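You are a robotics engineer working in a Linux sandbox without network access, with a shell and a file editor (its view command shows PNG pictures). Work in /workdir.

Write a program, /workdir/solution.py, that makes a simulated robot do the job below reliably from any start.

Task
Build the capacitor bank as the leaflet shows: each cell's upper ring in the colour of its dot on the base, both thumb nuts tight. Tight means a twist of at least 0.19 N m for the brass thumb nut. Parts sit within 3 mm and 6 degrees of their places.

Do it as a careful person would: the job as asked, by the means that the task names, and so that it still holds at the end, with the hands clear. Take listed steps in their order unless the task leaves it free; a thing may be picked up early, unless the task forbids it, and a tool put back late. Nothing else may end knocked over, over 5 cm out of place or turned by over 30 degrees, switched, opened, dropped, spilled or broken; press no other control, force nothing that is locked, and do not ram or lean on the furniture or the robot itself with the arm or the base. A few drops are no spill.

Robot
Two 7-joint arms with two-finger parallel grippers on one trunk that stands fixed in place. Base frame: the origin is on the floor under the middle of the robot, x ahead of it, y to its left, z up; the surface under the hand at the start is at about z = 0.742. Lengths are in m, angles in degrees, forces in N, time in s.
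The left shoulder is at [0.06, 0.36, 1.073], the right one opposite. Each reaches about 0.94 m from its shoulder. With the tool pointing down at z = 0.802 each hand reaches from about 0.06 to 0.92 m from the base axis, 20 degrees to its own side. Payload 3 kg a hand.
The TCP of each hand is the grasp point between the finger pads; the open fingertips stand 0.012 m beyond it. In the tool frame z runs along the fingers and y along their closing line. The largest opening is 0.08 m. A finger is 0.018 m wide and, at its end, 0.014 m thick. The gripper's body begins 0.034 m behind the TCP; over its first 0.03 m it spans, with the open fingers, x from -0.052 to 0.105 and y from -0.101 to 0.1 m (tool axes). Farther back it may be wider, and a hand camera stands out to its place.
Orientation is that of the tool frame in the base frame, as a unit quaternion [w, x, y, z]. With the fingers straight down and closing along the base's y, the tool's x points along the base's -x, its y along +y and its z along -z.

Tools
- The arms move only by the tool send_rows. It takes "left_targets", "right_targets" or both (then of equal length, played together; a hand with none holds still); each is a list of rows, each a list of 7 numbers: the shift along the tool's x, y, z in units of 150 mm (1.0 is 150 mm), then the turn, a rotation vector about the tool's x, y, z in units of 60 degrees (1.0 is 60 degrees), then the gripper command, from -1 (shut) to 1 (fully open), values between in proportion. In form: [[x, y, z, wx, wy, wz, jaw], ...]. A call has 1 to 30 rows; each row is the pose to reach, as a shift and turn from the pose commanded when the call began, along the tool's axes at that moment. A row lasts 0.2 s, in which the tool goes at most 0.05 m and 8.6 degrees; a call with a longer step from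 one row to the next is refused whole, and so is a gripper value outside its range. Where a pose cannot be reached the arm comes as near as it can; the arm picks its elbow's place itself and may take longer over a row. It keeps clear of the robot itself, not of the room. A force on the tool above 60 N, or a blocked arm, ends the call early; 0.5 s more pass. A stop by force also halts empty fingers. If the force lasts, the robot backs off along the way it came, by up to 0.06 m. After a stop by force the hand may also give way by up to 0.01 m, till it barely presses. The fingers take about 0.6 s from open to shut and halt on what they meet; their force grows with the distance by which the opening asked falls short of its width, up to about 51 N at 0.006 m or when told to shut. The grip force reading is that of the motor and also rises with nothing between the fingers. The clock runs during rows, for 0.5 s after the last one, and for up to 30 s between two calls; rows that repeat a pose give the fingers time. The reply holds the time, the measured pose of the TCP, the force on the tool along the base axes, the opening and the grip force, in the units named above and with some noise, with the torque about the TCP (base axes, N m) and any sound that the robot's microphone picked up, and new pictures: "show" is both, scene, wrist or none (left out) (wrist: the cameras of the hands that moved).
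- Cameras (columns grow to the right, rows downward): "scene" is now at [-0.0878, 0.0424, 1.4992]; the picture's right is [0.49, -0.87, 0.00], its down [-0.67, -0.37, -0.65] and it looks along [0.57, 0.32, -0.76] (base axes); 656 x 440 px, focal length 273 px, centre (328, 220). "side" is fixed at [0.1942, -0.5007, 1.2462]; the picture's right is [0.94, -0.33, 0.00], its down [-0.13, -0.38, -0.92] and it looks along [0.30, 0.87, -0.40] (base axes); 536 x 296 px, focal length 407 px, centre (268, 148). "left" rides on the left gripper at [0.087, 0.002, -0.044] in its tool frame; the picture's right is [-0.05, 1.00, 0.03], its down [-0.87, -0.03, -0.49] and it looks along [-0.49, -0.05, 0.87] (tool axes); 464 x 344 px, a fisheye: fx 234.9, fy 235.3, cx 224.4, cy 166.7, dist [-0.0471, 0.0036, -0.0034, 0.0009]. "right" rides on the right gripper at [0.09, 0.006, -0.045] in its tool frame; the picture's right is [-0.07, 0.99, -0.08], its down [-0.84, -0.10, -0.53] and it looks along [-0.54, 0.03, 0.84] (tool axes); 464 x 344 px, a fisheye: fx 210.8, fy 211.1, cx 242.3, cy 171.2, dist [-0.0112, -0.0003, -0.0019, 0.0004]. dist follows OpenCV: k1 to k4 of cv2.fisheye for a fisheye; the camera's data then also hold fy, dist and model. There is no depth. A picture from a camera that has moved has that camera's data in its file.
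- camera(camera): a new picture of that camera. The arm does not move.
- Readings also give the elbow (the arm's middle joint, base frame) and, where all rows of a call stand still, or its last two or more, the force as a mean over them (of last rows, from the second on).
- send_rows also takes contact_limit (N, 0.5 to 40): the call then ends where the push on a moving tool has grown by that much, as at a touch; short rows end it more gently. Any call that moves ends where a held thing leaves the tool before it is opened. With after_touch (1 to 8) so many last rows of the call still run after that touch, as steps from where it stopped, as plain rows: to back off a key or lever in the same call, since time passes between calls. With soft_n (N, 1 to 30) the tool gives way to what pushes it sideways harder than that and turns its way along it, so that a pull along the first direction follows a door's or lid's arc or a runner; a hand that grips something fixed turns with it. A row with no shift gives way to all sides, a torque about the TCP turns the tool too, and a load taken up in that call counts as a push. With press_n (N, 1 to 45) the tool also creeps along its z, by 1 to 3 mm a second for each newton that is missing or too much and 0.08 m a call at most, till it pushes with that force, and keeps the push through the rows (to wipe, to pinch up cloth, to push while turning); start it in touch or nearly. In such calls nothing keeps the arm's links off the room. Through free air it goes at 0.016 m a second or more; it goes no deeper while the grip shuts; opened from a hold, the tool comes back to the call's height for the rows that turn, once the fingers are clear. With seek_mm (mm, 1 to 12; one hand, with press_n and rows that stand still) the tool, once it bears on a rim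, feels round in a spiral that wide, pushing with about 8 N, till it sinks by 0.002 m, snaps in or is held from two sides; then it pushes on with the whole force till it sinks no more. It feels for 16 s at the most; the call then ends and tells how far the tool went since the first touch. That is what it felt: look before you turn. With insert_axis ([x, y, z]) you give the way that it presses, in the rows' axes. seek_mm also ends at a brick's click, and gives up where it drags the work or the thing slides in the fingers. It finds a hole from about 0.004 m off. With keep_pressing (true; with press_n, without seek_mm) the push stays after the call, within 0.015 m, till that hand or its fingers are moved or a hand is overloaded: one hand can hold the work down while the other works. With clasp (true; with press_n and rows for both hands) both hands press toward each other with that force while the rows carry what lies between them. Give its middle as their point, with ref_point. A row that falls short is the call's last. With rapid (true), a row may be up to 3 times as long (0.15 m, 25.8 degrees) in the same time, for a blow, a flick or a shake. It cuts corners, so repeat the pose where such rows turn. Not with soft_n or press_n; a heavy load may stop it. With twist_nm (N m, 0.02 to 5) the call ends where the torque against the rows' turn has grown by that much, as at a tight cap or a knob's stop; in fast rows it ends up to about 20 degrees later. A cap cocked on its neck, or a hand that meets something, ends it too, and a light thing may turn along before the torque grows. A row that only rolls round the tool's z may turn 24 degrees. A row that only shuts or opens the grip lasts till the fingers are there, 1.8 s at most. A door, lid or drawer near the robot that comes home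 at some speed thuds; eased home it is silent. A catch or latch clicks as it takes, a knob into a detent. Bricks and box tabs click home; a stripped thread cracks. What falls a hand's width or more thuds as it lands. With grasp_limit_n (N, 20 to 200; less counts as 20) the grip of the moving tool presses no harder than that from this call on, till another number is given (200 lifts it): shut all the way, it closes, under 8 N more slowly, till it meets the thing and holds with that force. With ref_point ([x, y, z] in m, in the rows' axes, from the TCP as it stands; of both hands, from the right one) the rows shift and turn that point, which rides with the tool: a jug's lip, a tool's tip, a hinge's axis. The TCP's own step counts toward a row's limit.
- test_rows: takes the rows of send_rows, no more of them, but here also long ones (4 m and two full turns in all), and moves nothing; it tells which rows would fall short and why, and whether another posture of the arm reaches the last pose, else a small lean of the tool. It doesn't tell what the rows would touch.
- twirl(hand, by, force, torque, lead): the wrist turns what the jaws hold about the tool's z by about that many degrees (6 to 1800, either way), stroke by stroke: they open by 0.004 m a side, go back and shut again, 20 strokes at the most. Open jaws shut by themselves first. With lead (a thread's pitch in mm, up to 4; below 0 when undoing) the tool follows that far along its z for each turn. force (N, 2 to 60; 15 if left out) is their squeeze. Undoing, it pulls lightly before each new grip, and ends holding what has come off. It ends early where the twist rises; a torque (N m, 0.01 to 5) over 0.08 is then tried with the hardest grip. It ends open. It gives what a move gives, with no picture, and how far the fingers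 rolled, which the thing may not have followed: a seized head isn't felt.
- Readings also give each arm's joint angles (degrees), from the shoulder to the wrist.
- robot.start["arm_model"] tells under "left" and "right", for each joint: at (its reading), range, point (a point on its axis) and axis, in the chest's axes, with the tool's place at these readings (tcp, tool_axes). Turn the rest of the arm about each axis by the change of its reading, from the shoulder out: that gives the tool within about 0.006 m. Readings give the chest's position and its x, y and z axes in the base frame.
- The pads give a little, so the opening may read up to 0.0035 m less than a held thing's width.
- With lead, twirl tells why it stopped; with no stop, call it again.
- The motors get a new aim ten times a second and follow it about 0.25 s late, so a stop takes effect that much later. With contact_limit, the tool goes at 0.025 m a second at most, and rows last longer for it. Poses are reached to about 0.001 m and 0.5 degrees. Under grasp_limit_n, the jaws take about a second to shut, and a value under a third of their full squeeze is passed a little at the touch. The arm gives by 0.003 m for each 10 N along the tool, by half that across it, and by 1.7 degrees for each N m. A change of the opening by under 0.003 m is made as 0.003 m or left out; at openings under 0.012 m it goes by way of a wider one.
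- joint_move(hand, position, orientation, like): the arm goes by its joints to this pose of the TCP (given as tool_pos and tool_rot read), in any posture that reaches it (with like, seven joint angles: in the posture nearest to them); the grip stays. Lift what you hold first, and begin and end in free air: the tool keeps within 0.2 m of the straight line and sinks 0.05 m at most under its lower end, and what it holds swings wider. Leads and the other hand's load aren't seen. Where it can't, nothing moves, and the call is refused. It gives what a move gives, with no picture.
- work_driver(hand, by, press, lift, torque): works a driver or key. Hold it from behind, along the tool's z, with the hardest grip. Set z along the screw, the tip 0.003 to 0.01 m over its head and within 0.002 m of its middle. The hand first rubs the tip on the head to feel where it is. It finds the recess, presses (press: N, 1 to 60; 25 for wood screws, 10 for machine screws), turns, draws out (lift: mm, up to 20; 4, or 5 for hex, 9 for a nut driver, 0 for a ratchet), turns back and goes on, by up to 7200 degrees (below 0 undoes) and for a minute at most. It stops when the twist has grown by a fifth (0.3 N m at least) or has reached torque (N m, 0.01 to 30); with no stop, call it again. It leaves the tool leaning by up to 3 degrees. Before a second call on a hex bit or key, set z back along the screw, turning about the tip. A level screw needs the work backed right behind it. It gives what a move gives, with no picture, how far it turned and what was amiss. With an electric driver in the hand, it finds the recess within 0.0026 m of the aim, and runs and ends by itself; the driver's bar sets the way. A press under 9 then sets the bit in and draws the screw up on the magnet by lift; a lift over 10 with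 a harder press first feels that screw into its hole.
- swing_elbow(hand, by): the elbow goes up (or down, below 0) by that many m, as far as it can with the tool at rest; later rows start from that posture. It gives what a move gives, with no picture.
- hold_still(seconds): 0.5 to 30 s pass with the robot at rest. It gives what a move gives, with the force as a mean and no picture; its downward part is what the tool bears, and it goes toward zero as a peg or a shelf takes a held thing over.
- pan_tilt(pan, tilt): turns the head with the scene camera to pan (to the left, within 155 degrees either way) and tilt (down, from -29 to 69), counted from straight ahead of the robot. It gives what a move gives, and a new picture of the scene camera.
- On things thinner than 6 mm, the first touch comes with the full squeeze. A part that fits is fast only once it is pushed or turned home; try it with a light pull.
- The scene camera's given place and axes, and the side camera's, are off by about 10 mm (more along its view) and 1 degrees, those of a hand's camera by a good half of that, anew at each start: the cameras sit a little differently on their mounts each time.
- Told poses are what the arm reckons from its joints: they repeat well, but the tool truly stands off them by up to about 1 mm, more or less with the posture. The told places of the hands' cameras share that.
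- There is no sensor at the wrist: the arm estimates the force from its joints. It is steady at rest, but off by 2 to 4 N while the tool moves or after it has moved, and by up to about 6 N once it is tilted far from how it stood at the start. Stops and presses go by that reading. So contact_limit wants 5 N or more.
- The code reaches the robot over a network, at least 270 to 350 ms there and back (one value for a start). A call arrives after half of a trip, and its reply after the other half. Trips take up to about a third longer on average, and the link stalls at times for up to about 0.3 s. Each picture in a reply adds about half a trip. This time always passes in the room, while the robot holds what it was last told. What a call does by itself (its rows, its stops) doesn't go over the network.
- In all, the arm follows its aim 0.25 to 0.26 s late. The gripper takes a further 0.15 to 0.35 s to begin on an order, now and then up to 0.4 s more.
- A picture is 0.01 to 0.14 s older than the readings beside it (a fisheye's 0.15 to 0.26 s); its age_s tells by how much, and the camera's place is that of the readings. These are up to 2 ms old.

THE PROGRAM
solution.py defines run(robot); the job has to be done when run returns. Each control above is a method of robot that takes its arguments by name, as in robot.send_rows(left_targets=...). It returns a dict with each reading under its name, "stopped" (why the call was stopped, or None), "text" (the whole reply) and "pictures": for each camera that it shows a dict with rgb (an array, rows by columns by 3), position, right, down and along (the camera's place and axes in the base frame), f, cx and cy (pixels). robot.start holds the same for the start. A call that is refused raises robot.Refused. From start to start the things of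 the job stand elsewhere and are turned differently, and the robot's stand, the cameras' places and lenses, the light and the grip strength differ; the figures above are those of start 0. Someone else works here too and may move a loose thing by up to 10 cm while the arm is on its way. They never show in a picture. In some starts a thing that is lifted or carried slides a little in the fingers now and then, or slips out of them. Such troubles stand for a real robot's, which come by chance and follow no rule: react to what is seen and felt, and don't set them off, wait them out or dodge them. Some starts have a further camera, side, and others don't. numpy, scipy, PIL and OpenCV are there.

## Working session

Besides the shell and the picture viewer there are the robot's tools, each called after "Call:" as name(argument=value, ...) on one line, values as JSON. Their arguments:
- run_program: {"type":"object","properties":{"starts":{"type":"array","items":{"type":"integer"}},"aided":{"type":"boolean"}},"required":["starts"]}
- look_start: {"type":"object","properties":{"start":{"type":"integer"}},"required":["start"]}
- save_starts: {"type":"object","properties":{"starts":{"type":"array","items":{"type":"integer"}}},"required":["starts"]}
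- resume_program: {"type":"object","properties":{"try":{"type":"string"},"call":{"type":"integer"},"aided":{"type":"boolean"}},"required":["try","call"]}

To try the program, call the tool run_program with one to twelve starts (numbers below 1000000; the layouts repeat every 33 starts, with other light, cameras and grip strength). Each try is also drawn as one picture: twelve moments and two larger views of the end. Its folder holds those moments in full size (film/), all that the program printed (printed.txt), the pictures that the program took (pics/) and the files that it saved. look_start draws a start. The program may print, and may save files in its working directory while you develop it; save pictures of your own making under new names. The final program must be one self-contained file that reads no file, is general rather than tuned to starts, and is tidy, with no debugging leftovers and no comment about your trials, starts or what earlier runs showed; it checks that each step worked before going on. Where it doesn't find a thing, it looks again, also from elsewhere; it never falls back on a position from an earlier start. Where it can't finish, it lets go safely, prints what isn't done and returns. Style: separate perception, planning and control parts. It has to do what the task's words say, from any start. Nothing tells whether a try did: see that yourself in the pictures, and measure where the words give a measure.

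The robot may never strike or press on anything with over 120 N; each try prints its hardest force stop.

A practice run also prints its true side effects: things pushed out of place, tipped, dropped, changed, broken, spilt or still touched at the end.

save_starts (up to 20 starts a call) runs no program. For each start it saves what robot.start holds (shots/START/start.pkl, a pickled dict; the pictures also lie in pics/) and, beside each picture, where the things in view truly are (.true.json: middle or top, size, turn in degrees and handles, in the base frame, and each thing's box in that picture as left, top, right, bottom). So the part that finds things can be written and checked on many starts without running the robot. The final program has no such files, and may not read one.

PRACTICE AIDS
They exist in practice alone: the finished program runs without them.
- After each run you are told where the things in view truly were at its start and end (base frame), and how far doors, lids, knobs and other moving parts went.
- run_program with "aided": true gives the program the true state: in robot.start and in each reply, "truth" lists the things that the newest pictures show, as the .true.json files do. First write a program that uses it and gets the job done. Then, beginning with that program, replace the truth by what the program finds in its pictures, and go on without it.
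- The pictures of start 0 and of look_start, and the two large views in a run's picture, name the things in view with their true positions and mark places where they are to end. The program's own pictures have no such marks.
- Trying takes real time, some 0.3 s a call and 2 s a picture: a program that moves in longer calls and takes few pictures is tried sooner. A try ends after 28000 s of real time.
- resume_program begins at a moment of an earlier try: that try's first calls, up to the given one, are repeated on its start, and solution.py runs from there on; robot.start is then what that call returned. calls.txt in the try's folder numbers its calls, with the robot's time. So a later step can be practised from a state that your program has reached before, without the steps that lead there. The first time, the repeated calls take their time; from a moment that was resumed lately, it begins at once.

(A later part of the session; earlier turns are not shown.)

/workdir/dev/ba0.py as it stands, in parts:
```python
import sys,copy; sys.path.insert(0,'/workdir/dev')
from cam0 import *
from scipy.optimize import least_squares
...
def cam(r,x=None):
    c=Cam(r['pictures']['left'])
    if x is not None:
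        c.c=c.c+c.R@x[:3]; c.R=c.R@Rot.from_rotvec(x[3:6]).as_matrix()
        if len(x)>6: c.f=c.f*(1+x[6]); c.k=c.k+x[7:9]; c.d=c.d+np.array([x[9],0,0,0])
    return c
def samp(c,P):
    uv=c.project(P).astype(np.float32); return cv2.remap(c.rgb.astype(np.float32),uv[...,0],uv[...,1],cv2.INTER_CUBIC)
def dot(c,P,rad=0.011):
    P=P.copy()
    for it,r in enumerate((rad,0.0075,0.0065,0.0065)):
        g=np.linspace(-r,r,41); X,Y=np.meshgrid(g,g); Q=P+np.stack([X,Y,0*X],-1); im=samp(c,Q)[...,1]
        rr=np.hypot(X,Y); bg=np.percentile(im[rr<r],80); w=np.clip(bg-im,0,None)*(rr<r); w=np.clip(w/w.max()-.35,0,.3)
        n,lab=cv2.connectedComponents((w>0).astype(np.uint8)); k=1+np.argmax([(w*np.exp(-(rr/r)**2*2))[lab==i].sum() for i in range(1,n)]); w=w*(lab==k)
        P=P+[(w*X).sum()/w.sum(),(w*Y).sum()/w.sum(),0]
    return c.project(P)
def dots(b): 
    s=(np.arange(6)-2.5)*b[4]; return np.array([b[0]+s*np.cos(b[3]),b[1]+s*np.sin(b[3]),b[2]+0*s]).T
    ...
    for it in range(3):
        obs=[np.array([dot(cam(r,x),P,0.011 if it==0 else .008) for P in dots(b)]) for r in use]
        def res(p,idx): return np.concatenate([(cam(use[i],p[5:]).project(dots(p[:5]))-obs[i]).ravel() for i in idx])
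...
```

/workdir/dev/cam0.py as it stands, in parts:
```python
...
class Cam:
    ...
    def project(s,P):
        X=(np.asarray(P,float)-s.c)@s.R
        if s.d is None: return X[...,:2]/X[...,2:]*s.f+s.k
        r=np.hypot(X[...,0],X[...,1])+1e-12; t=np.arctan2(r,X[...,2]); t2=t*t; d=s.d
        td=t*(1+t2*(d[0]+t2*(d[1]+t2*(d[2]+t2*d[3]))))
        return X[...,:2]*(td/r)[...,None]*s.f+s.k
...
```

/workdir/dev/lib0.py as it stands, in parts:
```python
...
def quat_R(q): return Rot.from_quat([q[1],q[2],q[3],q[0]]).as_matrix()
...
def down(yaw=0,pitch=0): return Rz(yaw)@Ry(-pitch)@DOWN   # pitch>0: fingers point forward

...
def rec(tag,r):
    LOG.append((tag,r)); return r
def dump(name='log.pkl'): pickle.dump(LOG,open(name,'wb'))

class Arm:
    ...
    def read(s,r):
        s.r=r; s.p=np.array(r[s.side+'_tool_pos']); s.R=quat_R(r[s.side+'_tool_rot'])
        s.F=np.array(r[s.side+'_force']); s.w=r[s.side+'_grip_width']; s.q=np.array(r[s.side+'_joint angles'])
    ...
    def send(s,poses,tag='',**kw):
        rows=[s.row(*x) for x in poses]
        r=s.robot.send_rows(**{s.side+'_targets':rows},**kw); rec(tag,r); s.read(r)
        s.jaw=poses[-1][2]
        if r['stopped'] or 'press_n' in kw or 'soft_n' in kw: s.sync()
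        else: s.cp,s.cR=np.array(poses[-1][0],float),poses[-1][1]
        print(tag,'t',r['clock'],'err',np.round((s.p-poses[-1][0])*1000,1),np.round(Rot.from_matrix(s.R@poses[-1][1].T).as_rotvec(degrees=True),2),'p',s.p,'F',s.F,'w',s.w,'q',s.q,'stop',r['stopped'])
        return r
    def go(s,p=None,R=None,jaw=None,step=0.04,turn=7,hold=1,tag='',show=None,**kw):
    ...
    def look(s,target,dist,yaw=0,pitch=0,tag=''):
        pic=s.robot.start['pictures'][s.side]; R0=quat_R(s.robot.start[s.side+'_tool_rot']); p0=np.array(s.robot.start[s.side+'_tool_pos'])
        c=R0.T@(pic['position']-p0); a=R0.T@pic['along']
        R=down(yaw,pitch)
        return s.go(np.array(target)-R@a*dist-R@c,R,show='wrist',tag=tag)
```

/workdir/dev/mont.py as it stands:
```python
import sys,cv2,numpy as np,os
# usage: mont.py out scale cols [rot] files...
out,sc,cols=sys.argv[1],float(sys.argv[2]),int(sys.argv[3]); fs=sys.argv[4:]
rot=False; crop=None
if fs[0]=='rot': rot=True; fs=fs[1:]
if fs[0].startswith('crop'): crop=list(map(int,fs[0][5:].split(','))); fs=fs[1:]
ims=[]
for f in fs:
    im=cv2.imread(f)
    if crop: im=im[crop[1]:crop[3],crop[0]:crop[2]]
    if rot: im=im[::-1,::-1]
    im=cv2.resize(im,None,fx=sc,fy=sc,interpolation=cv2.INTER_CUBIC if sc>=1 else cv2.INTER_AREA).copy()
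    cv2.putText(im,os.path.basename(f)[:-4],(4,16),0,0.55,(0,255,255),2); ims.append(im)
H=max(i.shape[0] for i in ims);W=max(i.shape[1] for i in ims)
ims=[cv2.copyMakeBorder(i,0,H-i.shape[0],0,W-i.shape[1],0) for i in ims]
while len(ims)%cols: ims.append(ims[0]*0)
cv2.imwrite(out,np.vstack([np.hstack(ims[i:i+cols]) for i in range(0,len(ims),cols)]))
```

```bash
mkdir -p /workdir/src && cd /workdir && cat > dev/dots0.py <<'E'
import sys; sys.path.insert(0,'/workdir/dev')
from cam0 import *
from scipy import ndimage
def ortho(c,lo,hi,z,res):
    xs=np.arange(lo[0],hi[0],res); ys=np.arange(lo[1],hi[1],res); X,Y=np.meshgrid(xs,ys,indexing='ij')
    uv=c.project(np.stack([X,Y,0*X+z],-1)).astype(np.float32)
    return cv2.remap(c.rgb.astype(np.float32),uv[...,0],uv[...,1],cv2.INTER_LINEAR)
def spot(m,r):
    m=cv2.GaussianBlur(m,(0,0),r*.2); out=np.full(m.shape,9.,np.float32)
    for a in np.arange(8)*np.pi/4:
        out=np.minimum(out,m-np.roll(m,(int(round(r*np.cos(a))),int(round(r*np.sin(a)))),(0,1)))
    return out
def find_dots(c,z,lo=(.25,-.6),hi=(1.0,.9)):
    res=.001; lo=np.array(lo); im=np.log(ortho(c,lo,hi,z,res)+8)
    red=spot(im[...,0]-im[...,1],7); dark=spot(-im[...,0],7)
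    pk=np.argwhere((red==ndimage.maximum_filter(red,9))&(red>.1)); pk=pk[np.argsort(-red[tuple(pk.T)])][:40]
    red=ndimage.maximum_filter(red,5); dark=ndimage.maximum_filter(dark,5)
    best=(0,None)
    for a in pk:
        for b in pk:
            d=np.linalg.norm(b-a)*res
            if not .135<d<.205: continue
            q=a+(b-a)*np.arange(6)[:,None]/4; i=np.round(q).astype(int)
            if (i<0).any() or (i>=red.shape).any(): continue
            v=np.r_[red[tuple(i[::2].T)],dark[tuple(i[1::2].T)]]
            sc=np.sort(v)[:2].mean()
            if sc>best[0]: best=(sc,np.c_[lo+q*res,np.full(6,z)])
    return best
if __name__=='__main__':
    import glob
    for s in range(33):
        st=pickle.load(open(f'/workdir/shots/{s}/start.pkl','rb')); o=[]
        for h in('left','right','scene'):
            sc,P=find_dots(Cam(st['pictures'][h]),.752); o+=[round(float(sc),2),None if P is None or sc<.04 else np.round(np.r_[P.mean(0)[:2],np.degrees(np.arctan2(*(P[5]-P[0])[1::-1]))],2)]
        print(s,*o)
E
python3 dev/dots0.py
python3 - <<'E'
import re
s=open('/workdir/dev/ba0.py').read()
s=s.replace("for P in dots(b)]) for r in use]","for P in (dots(b) if it else find_dots(cam(r),.752)[1])]) for r in use]").replace("0.011 if it==0 else .008",".008").replace("from cam0 import *","from dots0 import *")
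open('/workdir/dev/ba0.py','w').write(s)
E
python3 dev/ba0.py
```

```text
0 0.29 [  0.53   0.39 -81.25] 0.2 [  0.52   0.42 -81.09] 0.05 [ 0.54  0.11 20.13]
1 0.25 [   0.61    0.03 -105.1 ] 0.37 [   0.61    0.02 -105.7 ] 0.01 None
2 0.11 [   0.62    0.04 -101.45] 0.07 [   0.62    0.06 -101.87] 0.0 None
3 0.35 [  0.61   0.05 -95.85] 0.05 [  0.62   0.06 -95.71] 0.01 None
4 0.47 [  0.57   0.05 -94.79] 0.33 [  0.55   0.05 -95.81] 0.01 None
5 0.42 [  0.52   0.11 -85.58] 0.32 [  0.51   0.12 -84.93] 0.03 None
6 0.0 None 0.0 None 0.01 None
7 0.16 [   0.67   -0.12 -120.23] 0.15 [   0.66   -0.11 -120.36] 0.0 None
8 0.26 [  0.43   0.39 -86.23] 0.0 None 0.2 [  0.43   0.42 -86.47]
9 0.09 [  0.61   0.32 -81.05] 0.39 [  0.63   0.32 -79.46] 0.0 None
10 0.08 [  0.67   0.19 -86.01] 0.0 None 0.0 None
11 0.34 [  0.51   0.22 -77.03] 0.47 [  0.53   0.24 -77.5 ] 0.16 [  0.54   0.25 -76.71]
12 0.51 [  0.59   0.03 -98.53] 0.18 [  0.59   0.04 -98.22] 0.14 [  0.55   0.03 -96.71]
13 0.41 [  0.63   0.09 -96.41] 0.17 [  0.62   0.08 -96.69] 0.01 None
14 0.11 [  0.58   0.09 -85.21] 0.02 None 0.25 [  0.59   0.07 -85.35]
15 0.36 [  0.5    0.08 -88.77] 0.3 [  0.5    0.07 -89.05] 0.0 None
16 0.0 None 0.38 [  0.69   0.23 -81.32] 0.0 None
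17 0.36 [   0.59    0.07 -105.86] 0.41 [   0.59    0.09 -105.59] 0.21 [   0.61    0.08 -105.23]
18 0.07 [   0.59   -0.02 -107.05] 0.42 [   0.58   -0.03 -107.13] 0.1 [   0.61   -0.   -107.3 ]
19 0.35 [  0.45   0.17 -81.5 ] 0.0 None 0.39 [  0.42   0.15 -80.81]
20 0.08 [  0.54   0.41 -73.16] 0.0 None 0.0 None
21 0.2 [  0.69   0.18 -82.57] 0.0 None 0.0 None
22 0.26 [  0.56   0.18 -78.75] 0.25 [  0.56   0.17 -79.2 ] 0.18 [  0.58   0.19 -80.23]
23 0.19 [   0.62    0.08 -103.04] 0.19 [   0.62    0.08 -103.04] 0.0 None
24 0.0 None 0.0 None 0.22 [  0.42   0.13 -92.59]
25 0.16 [  0.6    0.24 -80.13] 0.14 [  0.59   0.25 -80.54] 0.15 [  0.6    0.27 -78.48]
26 0.17 [  0.48   0.25 -80.87] 0.18 [  0.5    0.25 -80.77] 0.01 None
27 0.52 [   0.65    0.05 -100.19] 0.42 [   0.65    0.07 -100.5 ] 0.0 None
28 0.12 [  0.79   0.06 -93.66] 0.34 [  0.79   0.06 -94.71] 0.22 [  0.8    0.05 -94.32]
29 0.11 [  0.56   0.07 -92.78] 0.38 [  0.57   0.08 -92.41] 0.1 [  0.56   0.1  -92.11]
30 0.13 [  0.56   0.24 -87.21] 0.3 [  0.56   0.25 -86.45] 0.0 None
31 0.35 [  0.47   0.07 -78.91] 0.0 None 0.0 None
32 0.36 [  0.56   0.16 -70.39] 0.09 [  0.56   0.15 -70.58] 0.0 None
[ 0.5374  0.3972  0.7567 -1.4141  0.0442] [  1.104    5.2598 -13.0386] [-0.7337  0.5584 -0.2441] 0.20703371845419838
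[ 0.5374  0.3972  0.7567 -1.4141  0.0442] [  1.1038   5.254  -13.0419] [-0.7348  0.5585 -0.2447] 0.20360415165885826
[ 0.5374  0.3972  0.7567 -1.4141  0.0442] [  1.1031   5.2543 -13.0416] [-0.7347  0.5587 -0.2447] 0.20400821056772145
[[ 0.4671 -0.1138  0.1625  0.0989 -0.2826  0.5557  0.0476 -0.3421  0.4654 -0.0493 -0.3652  0.0918 -0.5186]
 [-0.0917 -0.1699  0.4211 -0.3313  0.0721 -0.6685  0.0099  0.1003  0.1981  0.9681 -0.0707  0.0225 -0.016 ]] [[0.2058 0.0665 0.063  0.1826 0.039  0.1915 0.0667 0.1175 0.0431 0.0413 0.0605 0.0972 0.1502]
 [0.0487 0.0384 0.2069 0.2169 0.075  0.0841 0.1044 0.1731 0.0754 0.0704 0.1099 0.0613 0.0441]]
[0, 1, 2, 3, 4, 5, 6, 7, 8] [ 0.5374  0.3972  0.7565 -1.4112  0.044 ] [  1.0504   4.0771 -11.4525] [-0.9462  0.595  -0.3953] 0.31798881625515507
[0, 1, 3, 4, 6, 7] [ 0.5373  0.3969  0.7565 -1.4253  0.0444] [  2.3474   4.3733 -13.8632] [-0.8919  0.2752  0.3413] 0.22335934729540383
[1, 3, 4, 6, 7] [ 0.5372  0.3968  0.7564 -1.4387  0.0445] [  4.213    4.4768 -14.8314] [-0.8737 -0.137   1.0349] 0.16029501279013797
[0, 1, 4, 7] [ 0.5373  0.3971  0.7567 -1.415   0.0436] [ 0.941   3.9903 -8.8095] [-0.9859  0.5448 -0.1953] 0.23013467363915543
[0, 1, 2, 5, 8] [ 0.5376  0.3982  0.7571 -1.389   0.0439] [  1.0507   4.6458 -11.3059] [-0.8943  0.8211 -1.5795] 0.14112604020439914
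intr [ 0.5374  0.3972  0.7567 -1.4164  0.0442] [  0.8109   5.2379 -11.2105] [-0.2119  1.5125 -0.0511] [-0.0063  3.5182 -2.1063 -0.0004] 0.33544248980254265
```

```bash
cd /workdir; cat > dev/e3.py <<'E'
def run(robot):
    L=Arm(robot,'left'); Rr=Arm(robot,'right')
    rec('start',robot.start)
    Rr.go([0.45,-0.35,1.06],tag='park')
    B=np.array([0.55,0.05,0.75])
    for yaw,pitch,d in [(0,-33,0.2),(0,0,0.2),(-45,-10,0.22),(-90,-33,0.24),(-90,0,0.24),(-135,-10,0.22),(-45,-33,0.22),(45,-10,0.22),(90,-33,0.24),(90,0,0.24),(0,-33,0.36),(0,-33,0.2),(0,0,0.2)]:
        L.look(B,d,yaw-5,pitch,'cal')
        r=rec('still',robot.camera(camera='left')); print('   still',r['clock'],r['left_tool_pos'])
    L.go([0.5,0.16,1.05],down(0))
    # the left hand seen by the right camera
    pic=robot.start['pictures']['right']; R0=quat_R(robot.start['right_tool_rot']); c=R0.T@(pic['position']-robot.start['right_tool_pos'])
    R=down(90,57)
    Rr.go(np.array([0.5,-0.10,1.11])-R@c,R)
    for yaw,jaw in ((0,1),(-45,1),(-90,1),(-90,-1),(0,-1),(45,0),(90,0)):
        L.go([0.5,0.16,1.05],down(yaw),jaw,hold=4,show='wrist',tag='self')
        rec('hand',robot.camera(camera='right'))
    L.go([0.5,0.07,1.08],down(90),0,tag='')
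    rec('hand',robot.camera(camera='right'))
    L.go([0.5,0.25,1.0],down(90),1,tag='')
    L.go([0.5,0.25,0.96],down(0),1,tag='')
    rec('hand',robot.camera(camera='right'))
    dump()
E
cat dev/lib0.py dev/e3.py > solution.py; sed -i 's/^        print(tag,/        if 1: print(tag,/' solution.py; cat >> solution.py <<'E'
_run=run
def run(robot):
    import contextlib
    with open('out.txt','w') as f, contextlib.redirect_stdout(f): _run(robot)
E
```

```text
(no output)
```

Call:
run_program(starts=[4])

```text
start 4: the program crashed; ended at 7 s after 3 calls; force stops 0; side effects: none; picture: runs/006_start4/film.png
truly, at the start (base frame, m): blue cell middle [0.525, 0.438, 0.756], turned 45.0 degrees; blue cell middle [0.546, 0.273, 0.782], turned -158.0 degrees; blue cell middle [0.616, 0.348, 0.782], turned -18.0 degrees; blue cell middle [0.706, 0.439, 0.756], turned 48.0 degrees; blue cell middle [0.456, 0.334, 0.756], turned 173.0 degrees; blue cell middle [0.693, 0.28, 0.782], turned 173.0 degrees; copper link middle [0.4, -0.187, 0.755], turned 80.0 degrees; copper link middle [0.462, -0.189, 0.755], turned -103.0 degrees; copper link middle [0.513, -0.198, 0.755], turned -88.0 degrees; copper link middle [0.573, -0.2, 0.755], turned -130.0 degrees; copper link middle [0.624, -0.207, 0.755], turned 77.0 degrees; cell frame middle [0.488, 0.053, 0.743], turned -99.0 degrees; clamp bar middle [0.41, 0.07, 0.742], turned -105.0 degrees; red terminal post middle [0.689, -0.381, 0.749], turned 103.0 degrees; black terminal post middle [0.712, -0.225, 0.749], turned 81.0 degrees; brass thumb nut middle [0.4, -0.308, 0.745], turned 106.0 degrees
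truly, at the end (base frame, m): blue cell middle [0.525, 0.438, 0.756], turned 45.0 degrees; blue cell middle [0.546, 0.273, 0.782], turned -158.0 degrees; blue cell middle [0.616, 0.348, 0.782], turned -18.0 degrees; blue cell middle [0.706, 0.439, 0.756], turned 48.0 degrees; blue cell middle [0.456, 0.334, 0.756], turned 173.0 degrees; blue cell middle [0.693, 0.28, 0.782], turned 173.0 degrees; copper link middle [0.4, -0.187, 0.755], turned 80.0 degrees; copper link middle [0.462, -0.189, 0.755], turned -103.0 degrees; copper link middle [0.513, -0.198, 0.755], turned -88.0 degrees; copper link middle [0.573, -0.2, 0.755], turned -130.0 degrees; copper link middle [0.624, -0.207, 0.755], turned 77.0 degrees; cell frame middle [0.488, 0.053, 0.743], turned -99.0 degrees; clamp bar middle [0.41, 0.07, 0.742], turned -105.0 degrees; red terminal post middle [0.689, -0.381, 0.749], turned 103.0 degrees; black terminal post middle [0.712, -0.225, 0.749], turned 81.0 degrees; brass thumb nut middle [0.4, -0.308, 0.745], turned 106.0 degrees
Traceback (most recent call last):
  File "solution.py", line 75, in run
    with open('out.txt','w') as f, contextlib.redirect_stdout(f): _run(robot)
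                                                                  ~~~~^^^^^^^
  File "solution.py", line 57, in run
    r=rec('still',robot.camera(camera='left')); print('   still',r['clock'],r['left_tool_pos'])
                                                                 ~^^^^^^^^^
KeyError: 'clock'
```

```bash
cd /workdir; sed -i "s/; print('   still',r\['clock'\],r\['left_tool_pos'\])//" dev/e3.py; cat > dev/quiet.py <<'E'
_run=run
def run(robot):
    import contextlib
    try:
        with open('out.txt','w') as f, contextlib.redirect_stdout(f): _run(robot)
    finally: dump()
E
cat dev/lib0.py dev/e3.py dev/quiet.py > solution.py
```

```text
(no output)
```

Call:
run_program(starts=[4], aided=true)

```text
start 4: the program ran to its end; ended at 90 s after 48 calls; force stops 0; side effects: none; picture: runs/007_start4/film.png
truly, at the start (base frame, m): blue cell middle [0.525, 0.438, 0.756], turned 45.0 degrees; blue cell middle [0.546, 0.273, 0.782], turned -158.0 degrees; blue cell middle [0.616, 0.348, 0.782], turned -18.0 degrees; blue cell middle [0.706, 0.439, 0.756], turned 48.0 degrees; blue cell middle [0.456, 0.334, 0.756], turned 173.0 degrees; blue cell middle [0.693, 0.28, 0.782], turned 173.0 degrees; copper link middle [0.4, -0.187, 0.755], turned 80.0 degrees; copper link middle [0.462, -0.189, 0.755], turned -103.0 degrees; copper link middle [0.513, -0.198, 0.755], turned -88.0 degrees; copper link middle [0.573, -0.2, 0.755], turned -130.0 degrees; copper link middle [0.624, -0.207, 0.755], turned 77.0 degrees; cell frame middle [0.488, 0.053, 0.743], turned -99.0 degrees; clamp bar middle [0.41, 0.07, 0.742], turned -105.0 degrees; red terminal post middle [0.689, -0.381, 0.749], turned 103.0 degrees; black terminal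 post middle [0.712, -0.225, 0.749], turned 81.0 degrees; brass thumb nut middle [0.4, -0.308, 0.745], turned 106.0 degrees
truly, at the end (base frame, m): blue cell middle [0.525, 0.438, 0.756], turned 45.0 degrees; blue cell middle [0.546, 0.273, 0.782], turned -158.0 degrees; blue cell middle [0.616, 0.348, 0.782], turned -18.0 degrees; blue cell middle [0.706, 0.439, 0.756], turned 48.0 degrees; blue cell middle [0.456, 0.334, 0.756], turned 173.0 degrees; blue cell middle [0.693, 0.28, 0.782], turned 173.0 degrees; copper link middle [0.4, -0.187, 0.755], turned 80.0 degrees; copper link middle [0.462, -0.189, 0.755], turned -103.0 degrees; copper link middle [0.513, -0.198, 0.755], turned -88.0 degrees; copper link middle [0.573, -0.2, 0.755], turned -130.0 degrees; copper link middle [0.624, -0.207, 0.755], turned 77.0 degrees; cell frame middle [0.488, 0.053, 0.743], turned -99.0 degrees; clamp bar middle [0.41, 0.07, 0.742], turned -105.0 degrees; red terminal post middle [0.689, -0.381, 0.749], turned 103.0 degrees; black terminal post middle [0.712, -0.225, 0.749], turned 81.0 degrees; brass thumb nut middle [0.4, -0.308, 0.745], turned 106.0 degrees
```

```bash
cd /workdir; cat > dev/ba1.py <<'E'
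from ba0 import *
L=pickle.load(open('/workdir/runs/007_start4/log.pkl','rb'))
A=[r for t,r in L if t=='cal' and r.get('pictures')]; S=[r for t,r in L if t=='still']
def obs(r):
    c=cam(r); sc,P=find_dots(c,.752,(.35,-.2),(.8,.3))
    return np.array([dot(c,p,.008) for p in P]) if sc>.08 else None
oa=[obs(r) for r in A]; os_=[obs(r) for r in S]
for a,s,ra,rs in zip(oa,os_,A,S):
    if a is not None and s is not None: print((a-s).mean(0).round(2),(cam(ra).c-cam(rs).c)*1000,Rot.from_matrix(cam(ra).R.T@cam(rs).R).as_rotvec(degrees=True).round(3),ra['pictures']['left']['age_s'],ra['left_joint angles'])
for use,ob in((A,oa),(S,os_)):
    idx=[i for i in range(len(use)) if ob[i] is not None]
    def res(p,idx): return np.concatenate([(cam(use[i],p[5:]).project(dots(p[:5]))-ob[i]).ravel() for i in idx])
    for ex in (0,4):
        t=least_squares(res,np.r_[.56,.05,.752,-1.65,.043,np.zeros(6+ex)],args=(idx,),x_scale='jac'); print(t.x[:5],t.x[5:8]*1000,np.degrees(t.x[8:11]),t.x[11:],t.fun.std())
        print(t.fun.reshape(len(idx),6,2).mean(1).T.round(2))
E
cd dev; python3 ba1.py; cd ..; python3 dev/mont.py v/a.png 1.4 3 rot $(ls runs/007_start4/pics/*right.png | tail -9)
```

```text
[0.68 0.4 ] [ 0.1 -0.3  0. ] [-0.024 -0.009 -0.018] 0.189 [18.1, 44.5, 12.5, 82.8, 4.4, 83.8, 22.6]
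[-0.34 -0.16] [-0.1  0.1  0. ] [0.074 0.001 0.015] 0.175 [24.6, 19.7, 9.8, 127.2, -5.8, 33.4, 33.7]
[0.07 0.49] [0.  0.2 0. ] [-0.033  0.052 -0.059] 0.168 [17.9, 21.4, 15.5, 118.6, -11.0, 51.0, -9.5]
[ 0.1  -0.08] [ 0.  -0.1  0. ] [-0.022  0.029 -0.05 ] 0.185 [28.5, 31.2, 16.3, 100.7, -34.6, 75.7, -34.0]
[ 0.04 -0.62] [-0.2  0.  -0.1] [ 0.065 -0.023  0.005] 0.183 [4.5, 16.6, 22.4, 127.4, -10.0, 37.5, -61.3]
[ 0.1  -0.08] [ 0.  -0.3  0. ] [-0.015  0.068 -0.063] 0.16 [8.0, 22.2, 23.5, 121.5, -30.0, 38.5, -86.8]
[-0.02  0.14] [0.  0.1 0.1] [-0.027 -0.008  0.073] 0.187 [28.4, 43.2, 10.5, 80.9, -13.5, 89.3, -7.8]
[-0.12 -0.25] [0.  0.  0.1] [ 0.015 -0.027  0.088] 0.178 [30.5, 21.6, 2.7, 118.4, 12.6, 43.7, 63.7]
[-0.37 -0.33] [-0.1  0.  -0.1] [-0.035 -0.002  0.066] 0.158 [18.1, 16.9, 6.8, 126.0, 52.4, 37.6, 66.9]
[ 0.06 -0.46] [-0.1  0.2 -0.3] [ 0.086  0.001 -0.014] 0.167 [43.9, 24.8, -7.1, 112.6, 4.3, 43.0, 119.3]
[ 0.28 -0.19] [0.1 0.1 0. ] [ 0.004  0.023 -0.054] 0.184 [21.3, 31.4, 8.6, 79.8, 8.8, 99.4, 24.1]
[ 0.27 -0.13] [ 0.   0.  -0.3] [-0.049 -0.006 -0.006] 0.166 [23.3, 44.2, 5.7, 82.3, 8.5, 84.5, 20.5]
[-0.42 -0.09] [-0.1  0.1  0.1] [0.089 0.01  0.014] 0.175 [32.0, 19.4, 2.6, 127.2, -1.6, 33.4, 30.6]
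[ 0.5596  0.0463  0.7522 -1.6726  0.0433] [  3.9348  -3.1734 -15.6605] [-0.5333 -0.3074  0.5712] [] 0.2233027038048988
[[-0.44  0.11  0.12  0.07  0.15 -0.02  0.    0.04  0.26 -0.16 -0.05 -0.23  0.14]
 [-0.44 -0.02 -0.17 -0.08  0.24 -0.14  0.01  0.09  0.3   0.03 -0.02  0.33 -0.13]]
[ 0.5595  0.0463  0.7522 -1.673   0.0432] [  3.8817  -3.1282 -14.8797] [-0.9235 -0.4908  0.5907] [ 0.0028 -0.7018  1.473  -0.0139] 0.21845340334353253
[[-0.43  0.11  0.11  0.06  0.15 -0.02  0.01  0.04  0.26 -0.15 -0.05 -0.22  0.14]
 [-0.42 -0.01 -0.17 -0.09  0.23 -0.12  0.    0.1   0.28  0.02 -0.03  0.34 -0.13]]
[ 0.5595  0.0464  0.7522 -1.6656  0.0431] [  3.4356  -2.7531 -14.7006] [-0.4053 -0.1867  0.1993] [] 0.0923065058388391
[[ 0.03 -0.06  0.07 -0.03 -0.03 -0.01  0.    0.07 -0.02  0.02  0.04  0.07 -0.15]
 [-0.01 -0.03  0.11 -0.05 -0.09 -0.02  0.03  0.02  0.   -0.01  0.03 -0.04  0.04]]
[ 0.5595  0.0464  0.7521 -1.6657  0.043 ] [  3.4375  -2.8172 -14.5439] [-0.4476 -0.0747  0.2079] [ 0.0048  0.4257  0.0923 -0.0083] 0.08893764093791783
[[ 0.03 -0.06  0.05 -0.03 -0.03  0.01  0.    0.09 -0.02  0.01  0.03  0.07 -0.15]
 [ 0.   -0.04  0.12 -0.06 -0.08 -0.02  0.04  0.03  0.    0.01  0.01 -0.03  0.02]]
```

View /workdir/v/a.png

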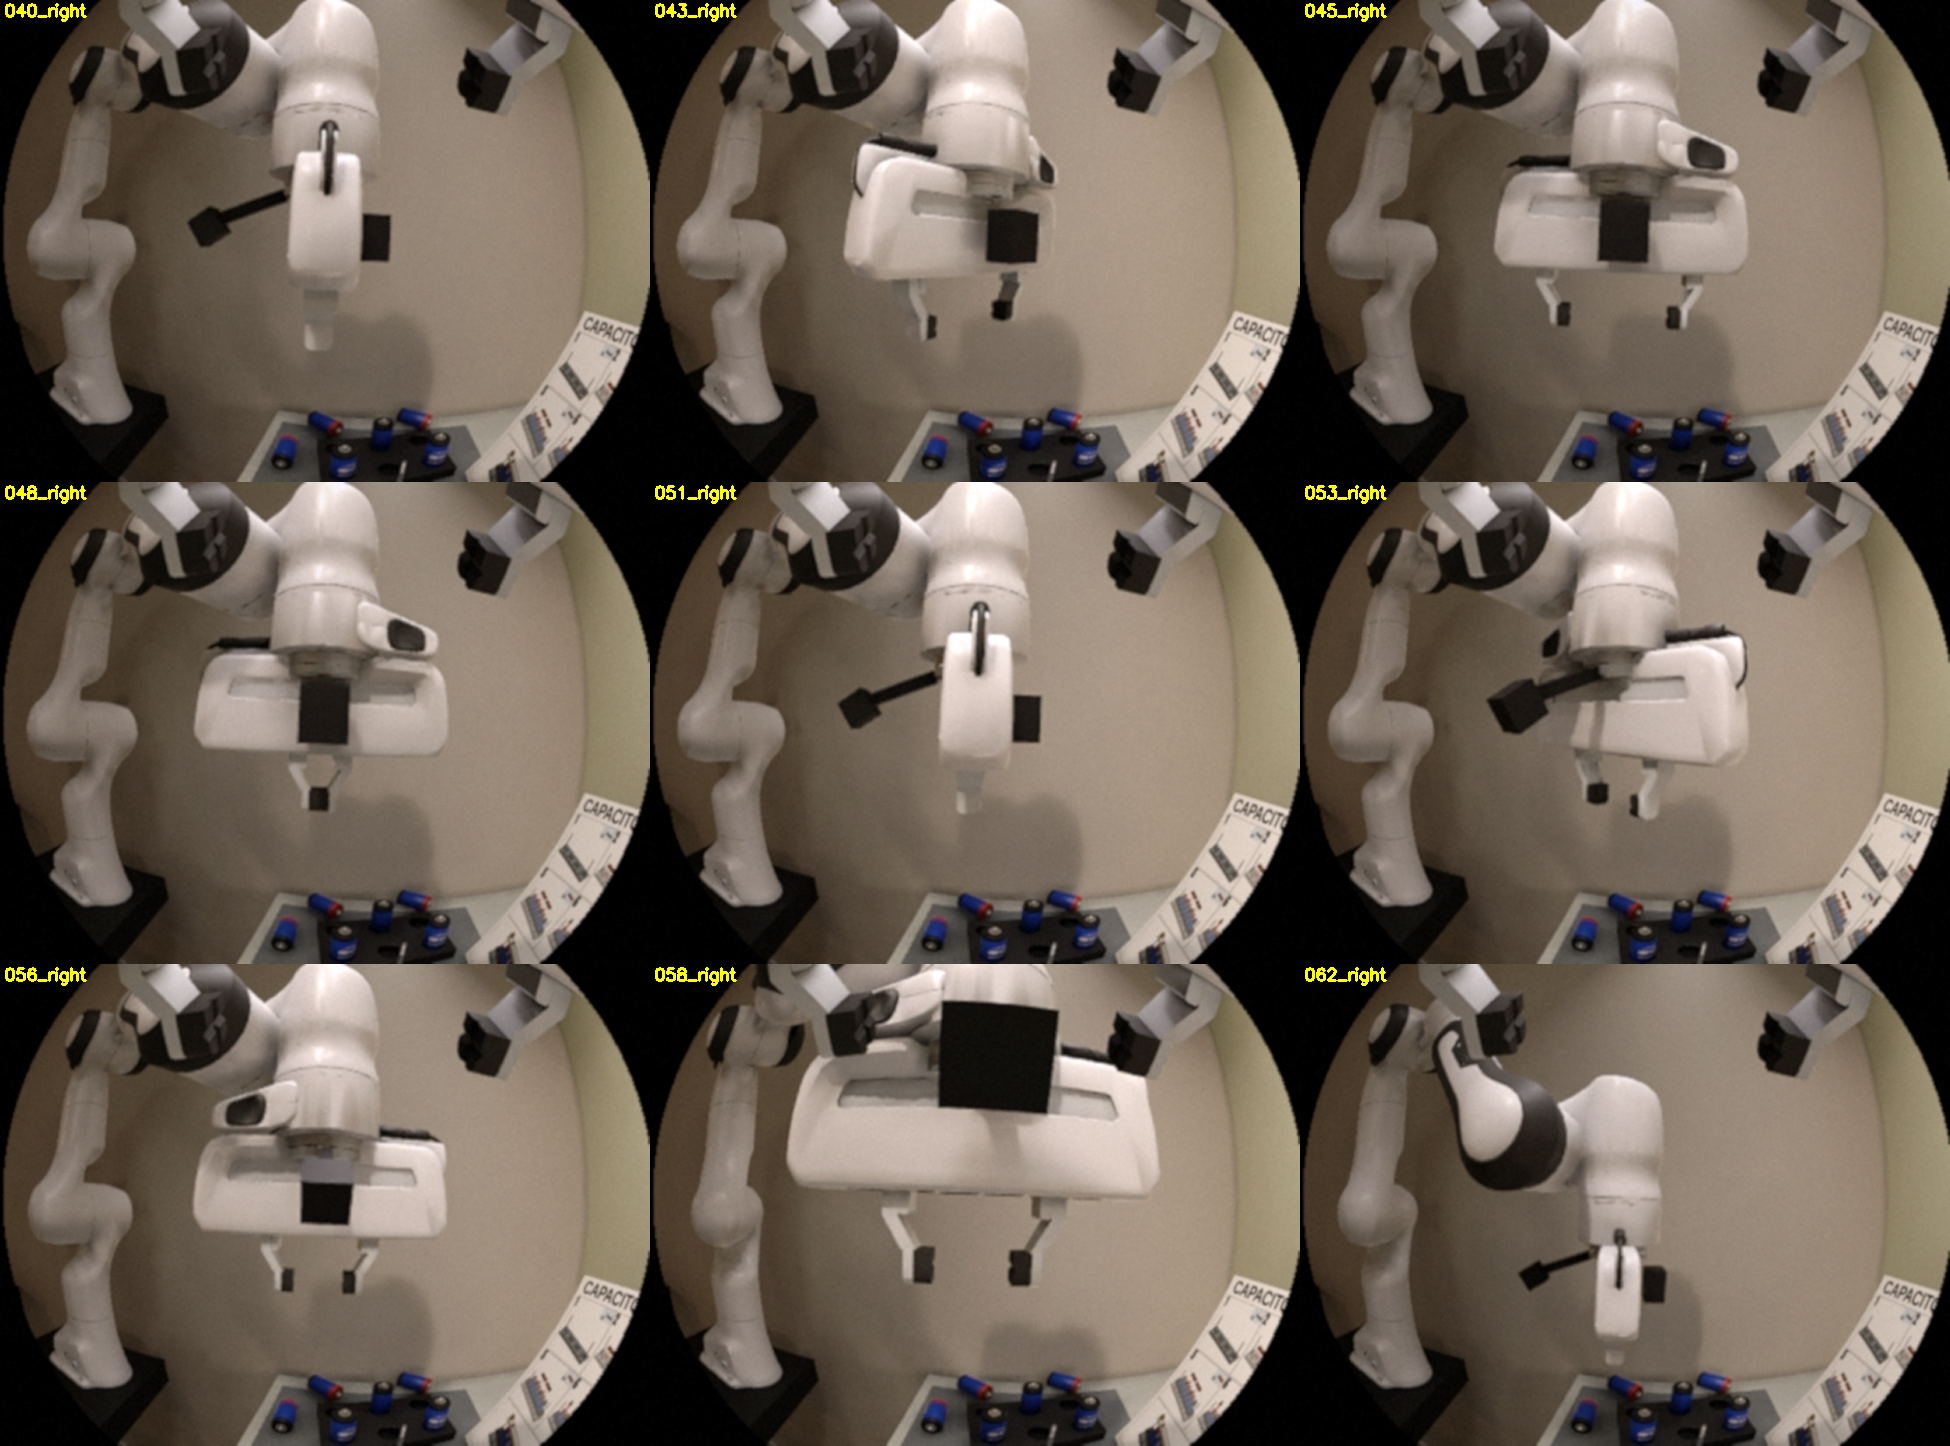

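```bash
cd /workdir; cat > dev/rect.py <<'E'
from ba0 import *
def rect(c,o,u,v,ur,vr,res,grid=10,gamma=1.):
    us=np.arange(ur[0],ur[1],res); vs=np.arange(vr[1],vr[0],-res); U,W=np.meshgrid(us,vs)
    im=samp(c,np.array(o)+U[...,None]*np.array(u)/1000+W[...,None]*np.array(v)/1000).clip(0,255); im=(255*(im/255)**gamma).astype(np.uint8)[...,::-1].copy()
    ov=im.copy()
    for g in np.arange(np.ceil(ur[0]/grid)*grid,ur[1],grid):
        x=int(round((g-ur[0])/res)); cv2.line(ov,(x,0),(x,9999),(0,255,0),1); cv2.putText(im,'%d'%g,(x+1,10),0,.35,(0,255,255),1); cv2.putText(ov,'%d'%g,(x+1,10),0,.35,(0,255,255),1)
    for g in np.arange(np.ceil(vr[0]/grid)*grid,vr[1],grid):
        y=int(round((vr[1]-g)/res)); cv2.line(ov,(0,y),(9999,y),(0,255,0),1); cv2.putText(im,'%d'%g,(1,y-1),0,.35,(0,255,255),1); cv2.putText(ov,'%d'%g,(1,y-1),0,.35,(0,255,255),1)
    return cv2.addWeighted(im,.8,ov,.2,0)
def stack(rows):
    R=[]
    for r in rows:
        H=max(i.shape[0] for i in r); R.append(np.hstack([cv2.copyMakeBorder(i,0,H-i.shape[0],0,4,0) for i in r]))
    W=max(i.shape[1] for i in R); return np.vstack([cv2.copyMakeBorder(i,0,4,0,W-i.shape[1],0) for i in R])
E
cd dev; python3 - <<'E'
from rect import *
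L=pickle.load(open('/workdir/runs/007_start4/log.pkl','rb'))
H=[(L[i-1][1],r) for i,(t,r) in enumerate(L) if t=='hand']
# fit right camera from hand-picked finger tips (montage coords)
def px(x,y,k): return np.array([463.5-(x-650*(k%3)+.5)/1.4, 343.5-(y-482*(k//3)+.5)/1.4])
pts=[(0,(0,-.054,.012),317.5,350),(2,(-.009,.04,.012),1667,328),(2,(-.009,-.04,.012),1570,326),(3,(-.009,0,.012),319,809),(6,(.009,.02,.012),293,1291),(6,(.009,-.02,.012),343,1292),(7,(.009,.02,.012),934,1284),(7,(.009,-.02,.012),1008,1286),(8,(0,-.054,.012),1614.5,1363),(4,(0,-.014,.012),968,812)]
def res(x):
    o=[]
    for k,p,a,b in pts:
        l,r=H[k]; o.append(cam2(r,x).project(np.array(l['left_tool_pos'])+quat_R(l['left_tool_rot'])@p)-px(a,b,k))
    return np.r_[np.concatenate(o),x[:3]/.02,x[3:]/.03]
def cam2(r,x): return cam({'pictures':{'left':r['pictures']['right']}},x)
s=least_squares(res,np.zeros(6)); print(s.x,s.fun.round(1))
ims=[]
for k,ax,ur,vr,rs in[(4,0,(-70,130),(-20,160),.3),(3,1,(-110,110),(-20,160),.3),(7,1,(-55,55),(-20,50),.15)]:
    l,r=H[k]; R=quat_R(l['left_tool_rot']); ims.append(rect(cam2(r,s.x),np.array(l['left_tool_pos'])+(R[:,0]*.009 if k==7 else 0),R[:,ax],-R[:,2],ur,vr,rs))
sf=[r['pictures']['left']['rgb'] for t,r in L if t=='self']
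cr=[cv2.resize((255*(i[215:330,130:330][::-1,::-1,::-1]/255.)**.6).astype(np.uint8),None,fx=3.5,fy=3.5,interpolation=cv2.INTER_CUBIC) for i in (sf[3],sf[6])]
cv2.imwrite('../v/a.png',stack([ims[:2],[ims[2],cr[1]]]))
E
```

```text
[ 0.0045  0.0006  0.0001 -0.0001 -0.0052  0.0034] [-0.5  1.9 -0.  -0.7  0.4  0.   0.5 -1.1 -0.3 -0.7  0.3 -1.   1.1  0.1 -1.   0.  -0.4  1.7 -0.3 -0.2  0.2  0.   0.  -0.  -0.2  0.1]
```

View /workdir/v/a.png

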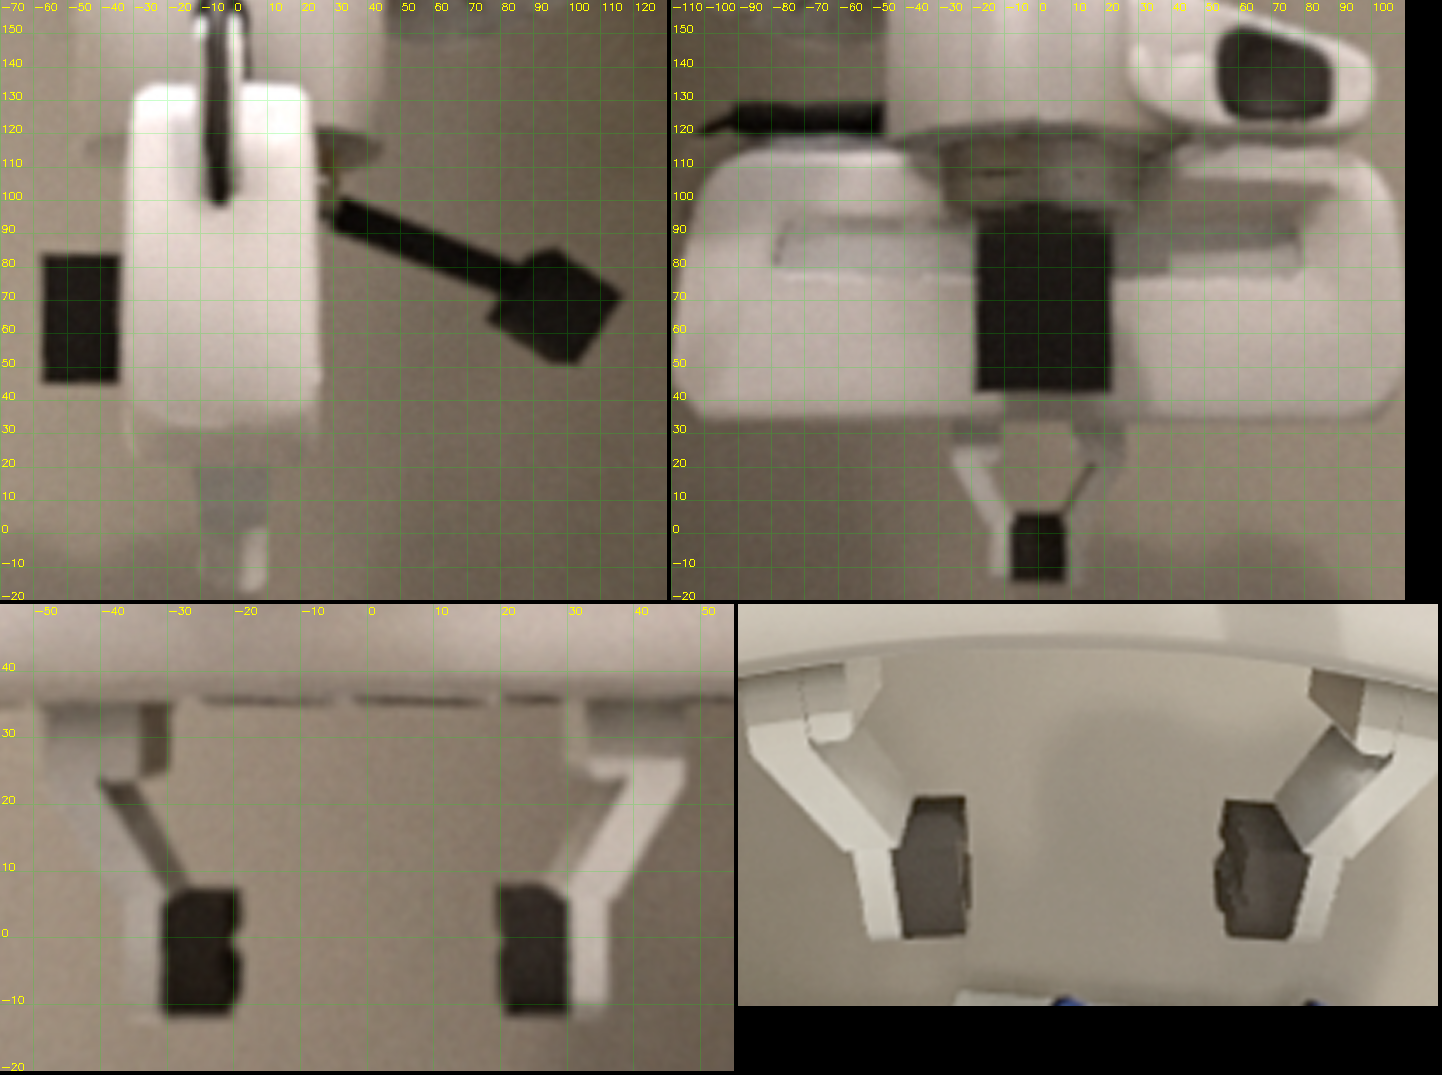

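```bash
cd /workdir/dev; python3 - <<'E'
from rect import *
p=np.load('cal004.npy'); b,x=p[:5],p[5:]
G=lambda t:[cam(r,x) for tt,r in V if tt==t]
u=np.array([np.cos(b[3]),np.sin(b[3]),0]); v=np.array([-u[1],u[0],0]); z=np.array([0,0,1.]); o=b[:3]+v*.034
bc=G('baseclose')
a1=rect(bc[2],o,u,v,(-175,0),(-50,50),.2); a2=rect(bc[0],o,u,v,(0,175),(-50,50),.2)
r1=rect(G('rodside')[0],o,u,z,(-170,-130),(-20,125),.2,gamma=.7); r2=rect(G('rod')[0],o,u,z,(-170,-130),(-20,125),.2,gamma=.7)
def ax(d): a=np.radians(d); return np.array([np.cos(a),np.sin(a),0]),np.array([-np.sin(a),np.cos(a),0])
f=rect(G('rod')[0],[.466,.425,.7514],*ax(-79),(-170,-40),(-32,32),.2,gamma=.7)
br=rect(G('bar')[0],[.373,.404,.7504],*ax(-82),(-170,-80),(-25,25),.15)
lk=rect(G('link')[1],[.477,.114,.7625],*ax(104),(-45,45),(-20,20),.15,gamma=.7)
ce=rect(G('lying')[1],[.305,.663,.7603],*ax(112),(-50,50),(-25,25),.15,gamma=.7)
po=rect(G('post')[1],[.704,.137,.742],ax(-110)[0],z,(-20,20),(-15,35),.15,gamma=.7)
nu=rect(G('nut')[0],[.745,.232,.7557],*ax(-110),(-25,25),(-35,25),.15,gamma=.7)
cv2.imwrite('../v/a.png',stack([[a1,a2],[r1,r2,stack([[f,br],[ce,po,nu]])],[lk]]))
E
```

```text
(no output)
```

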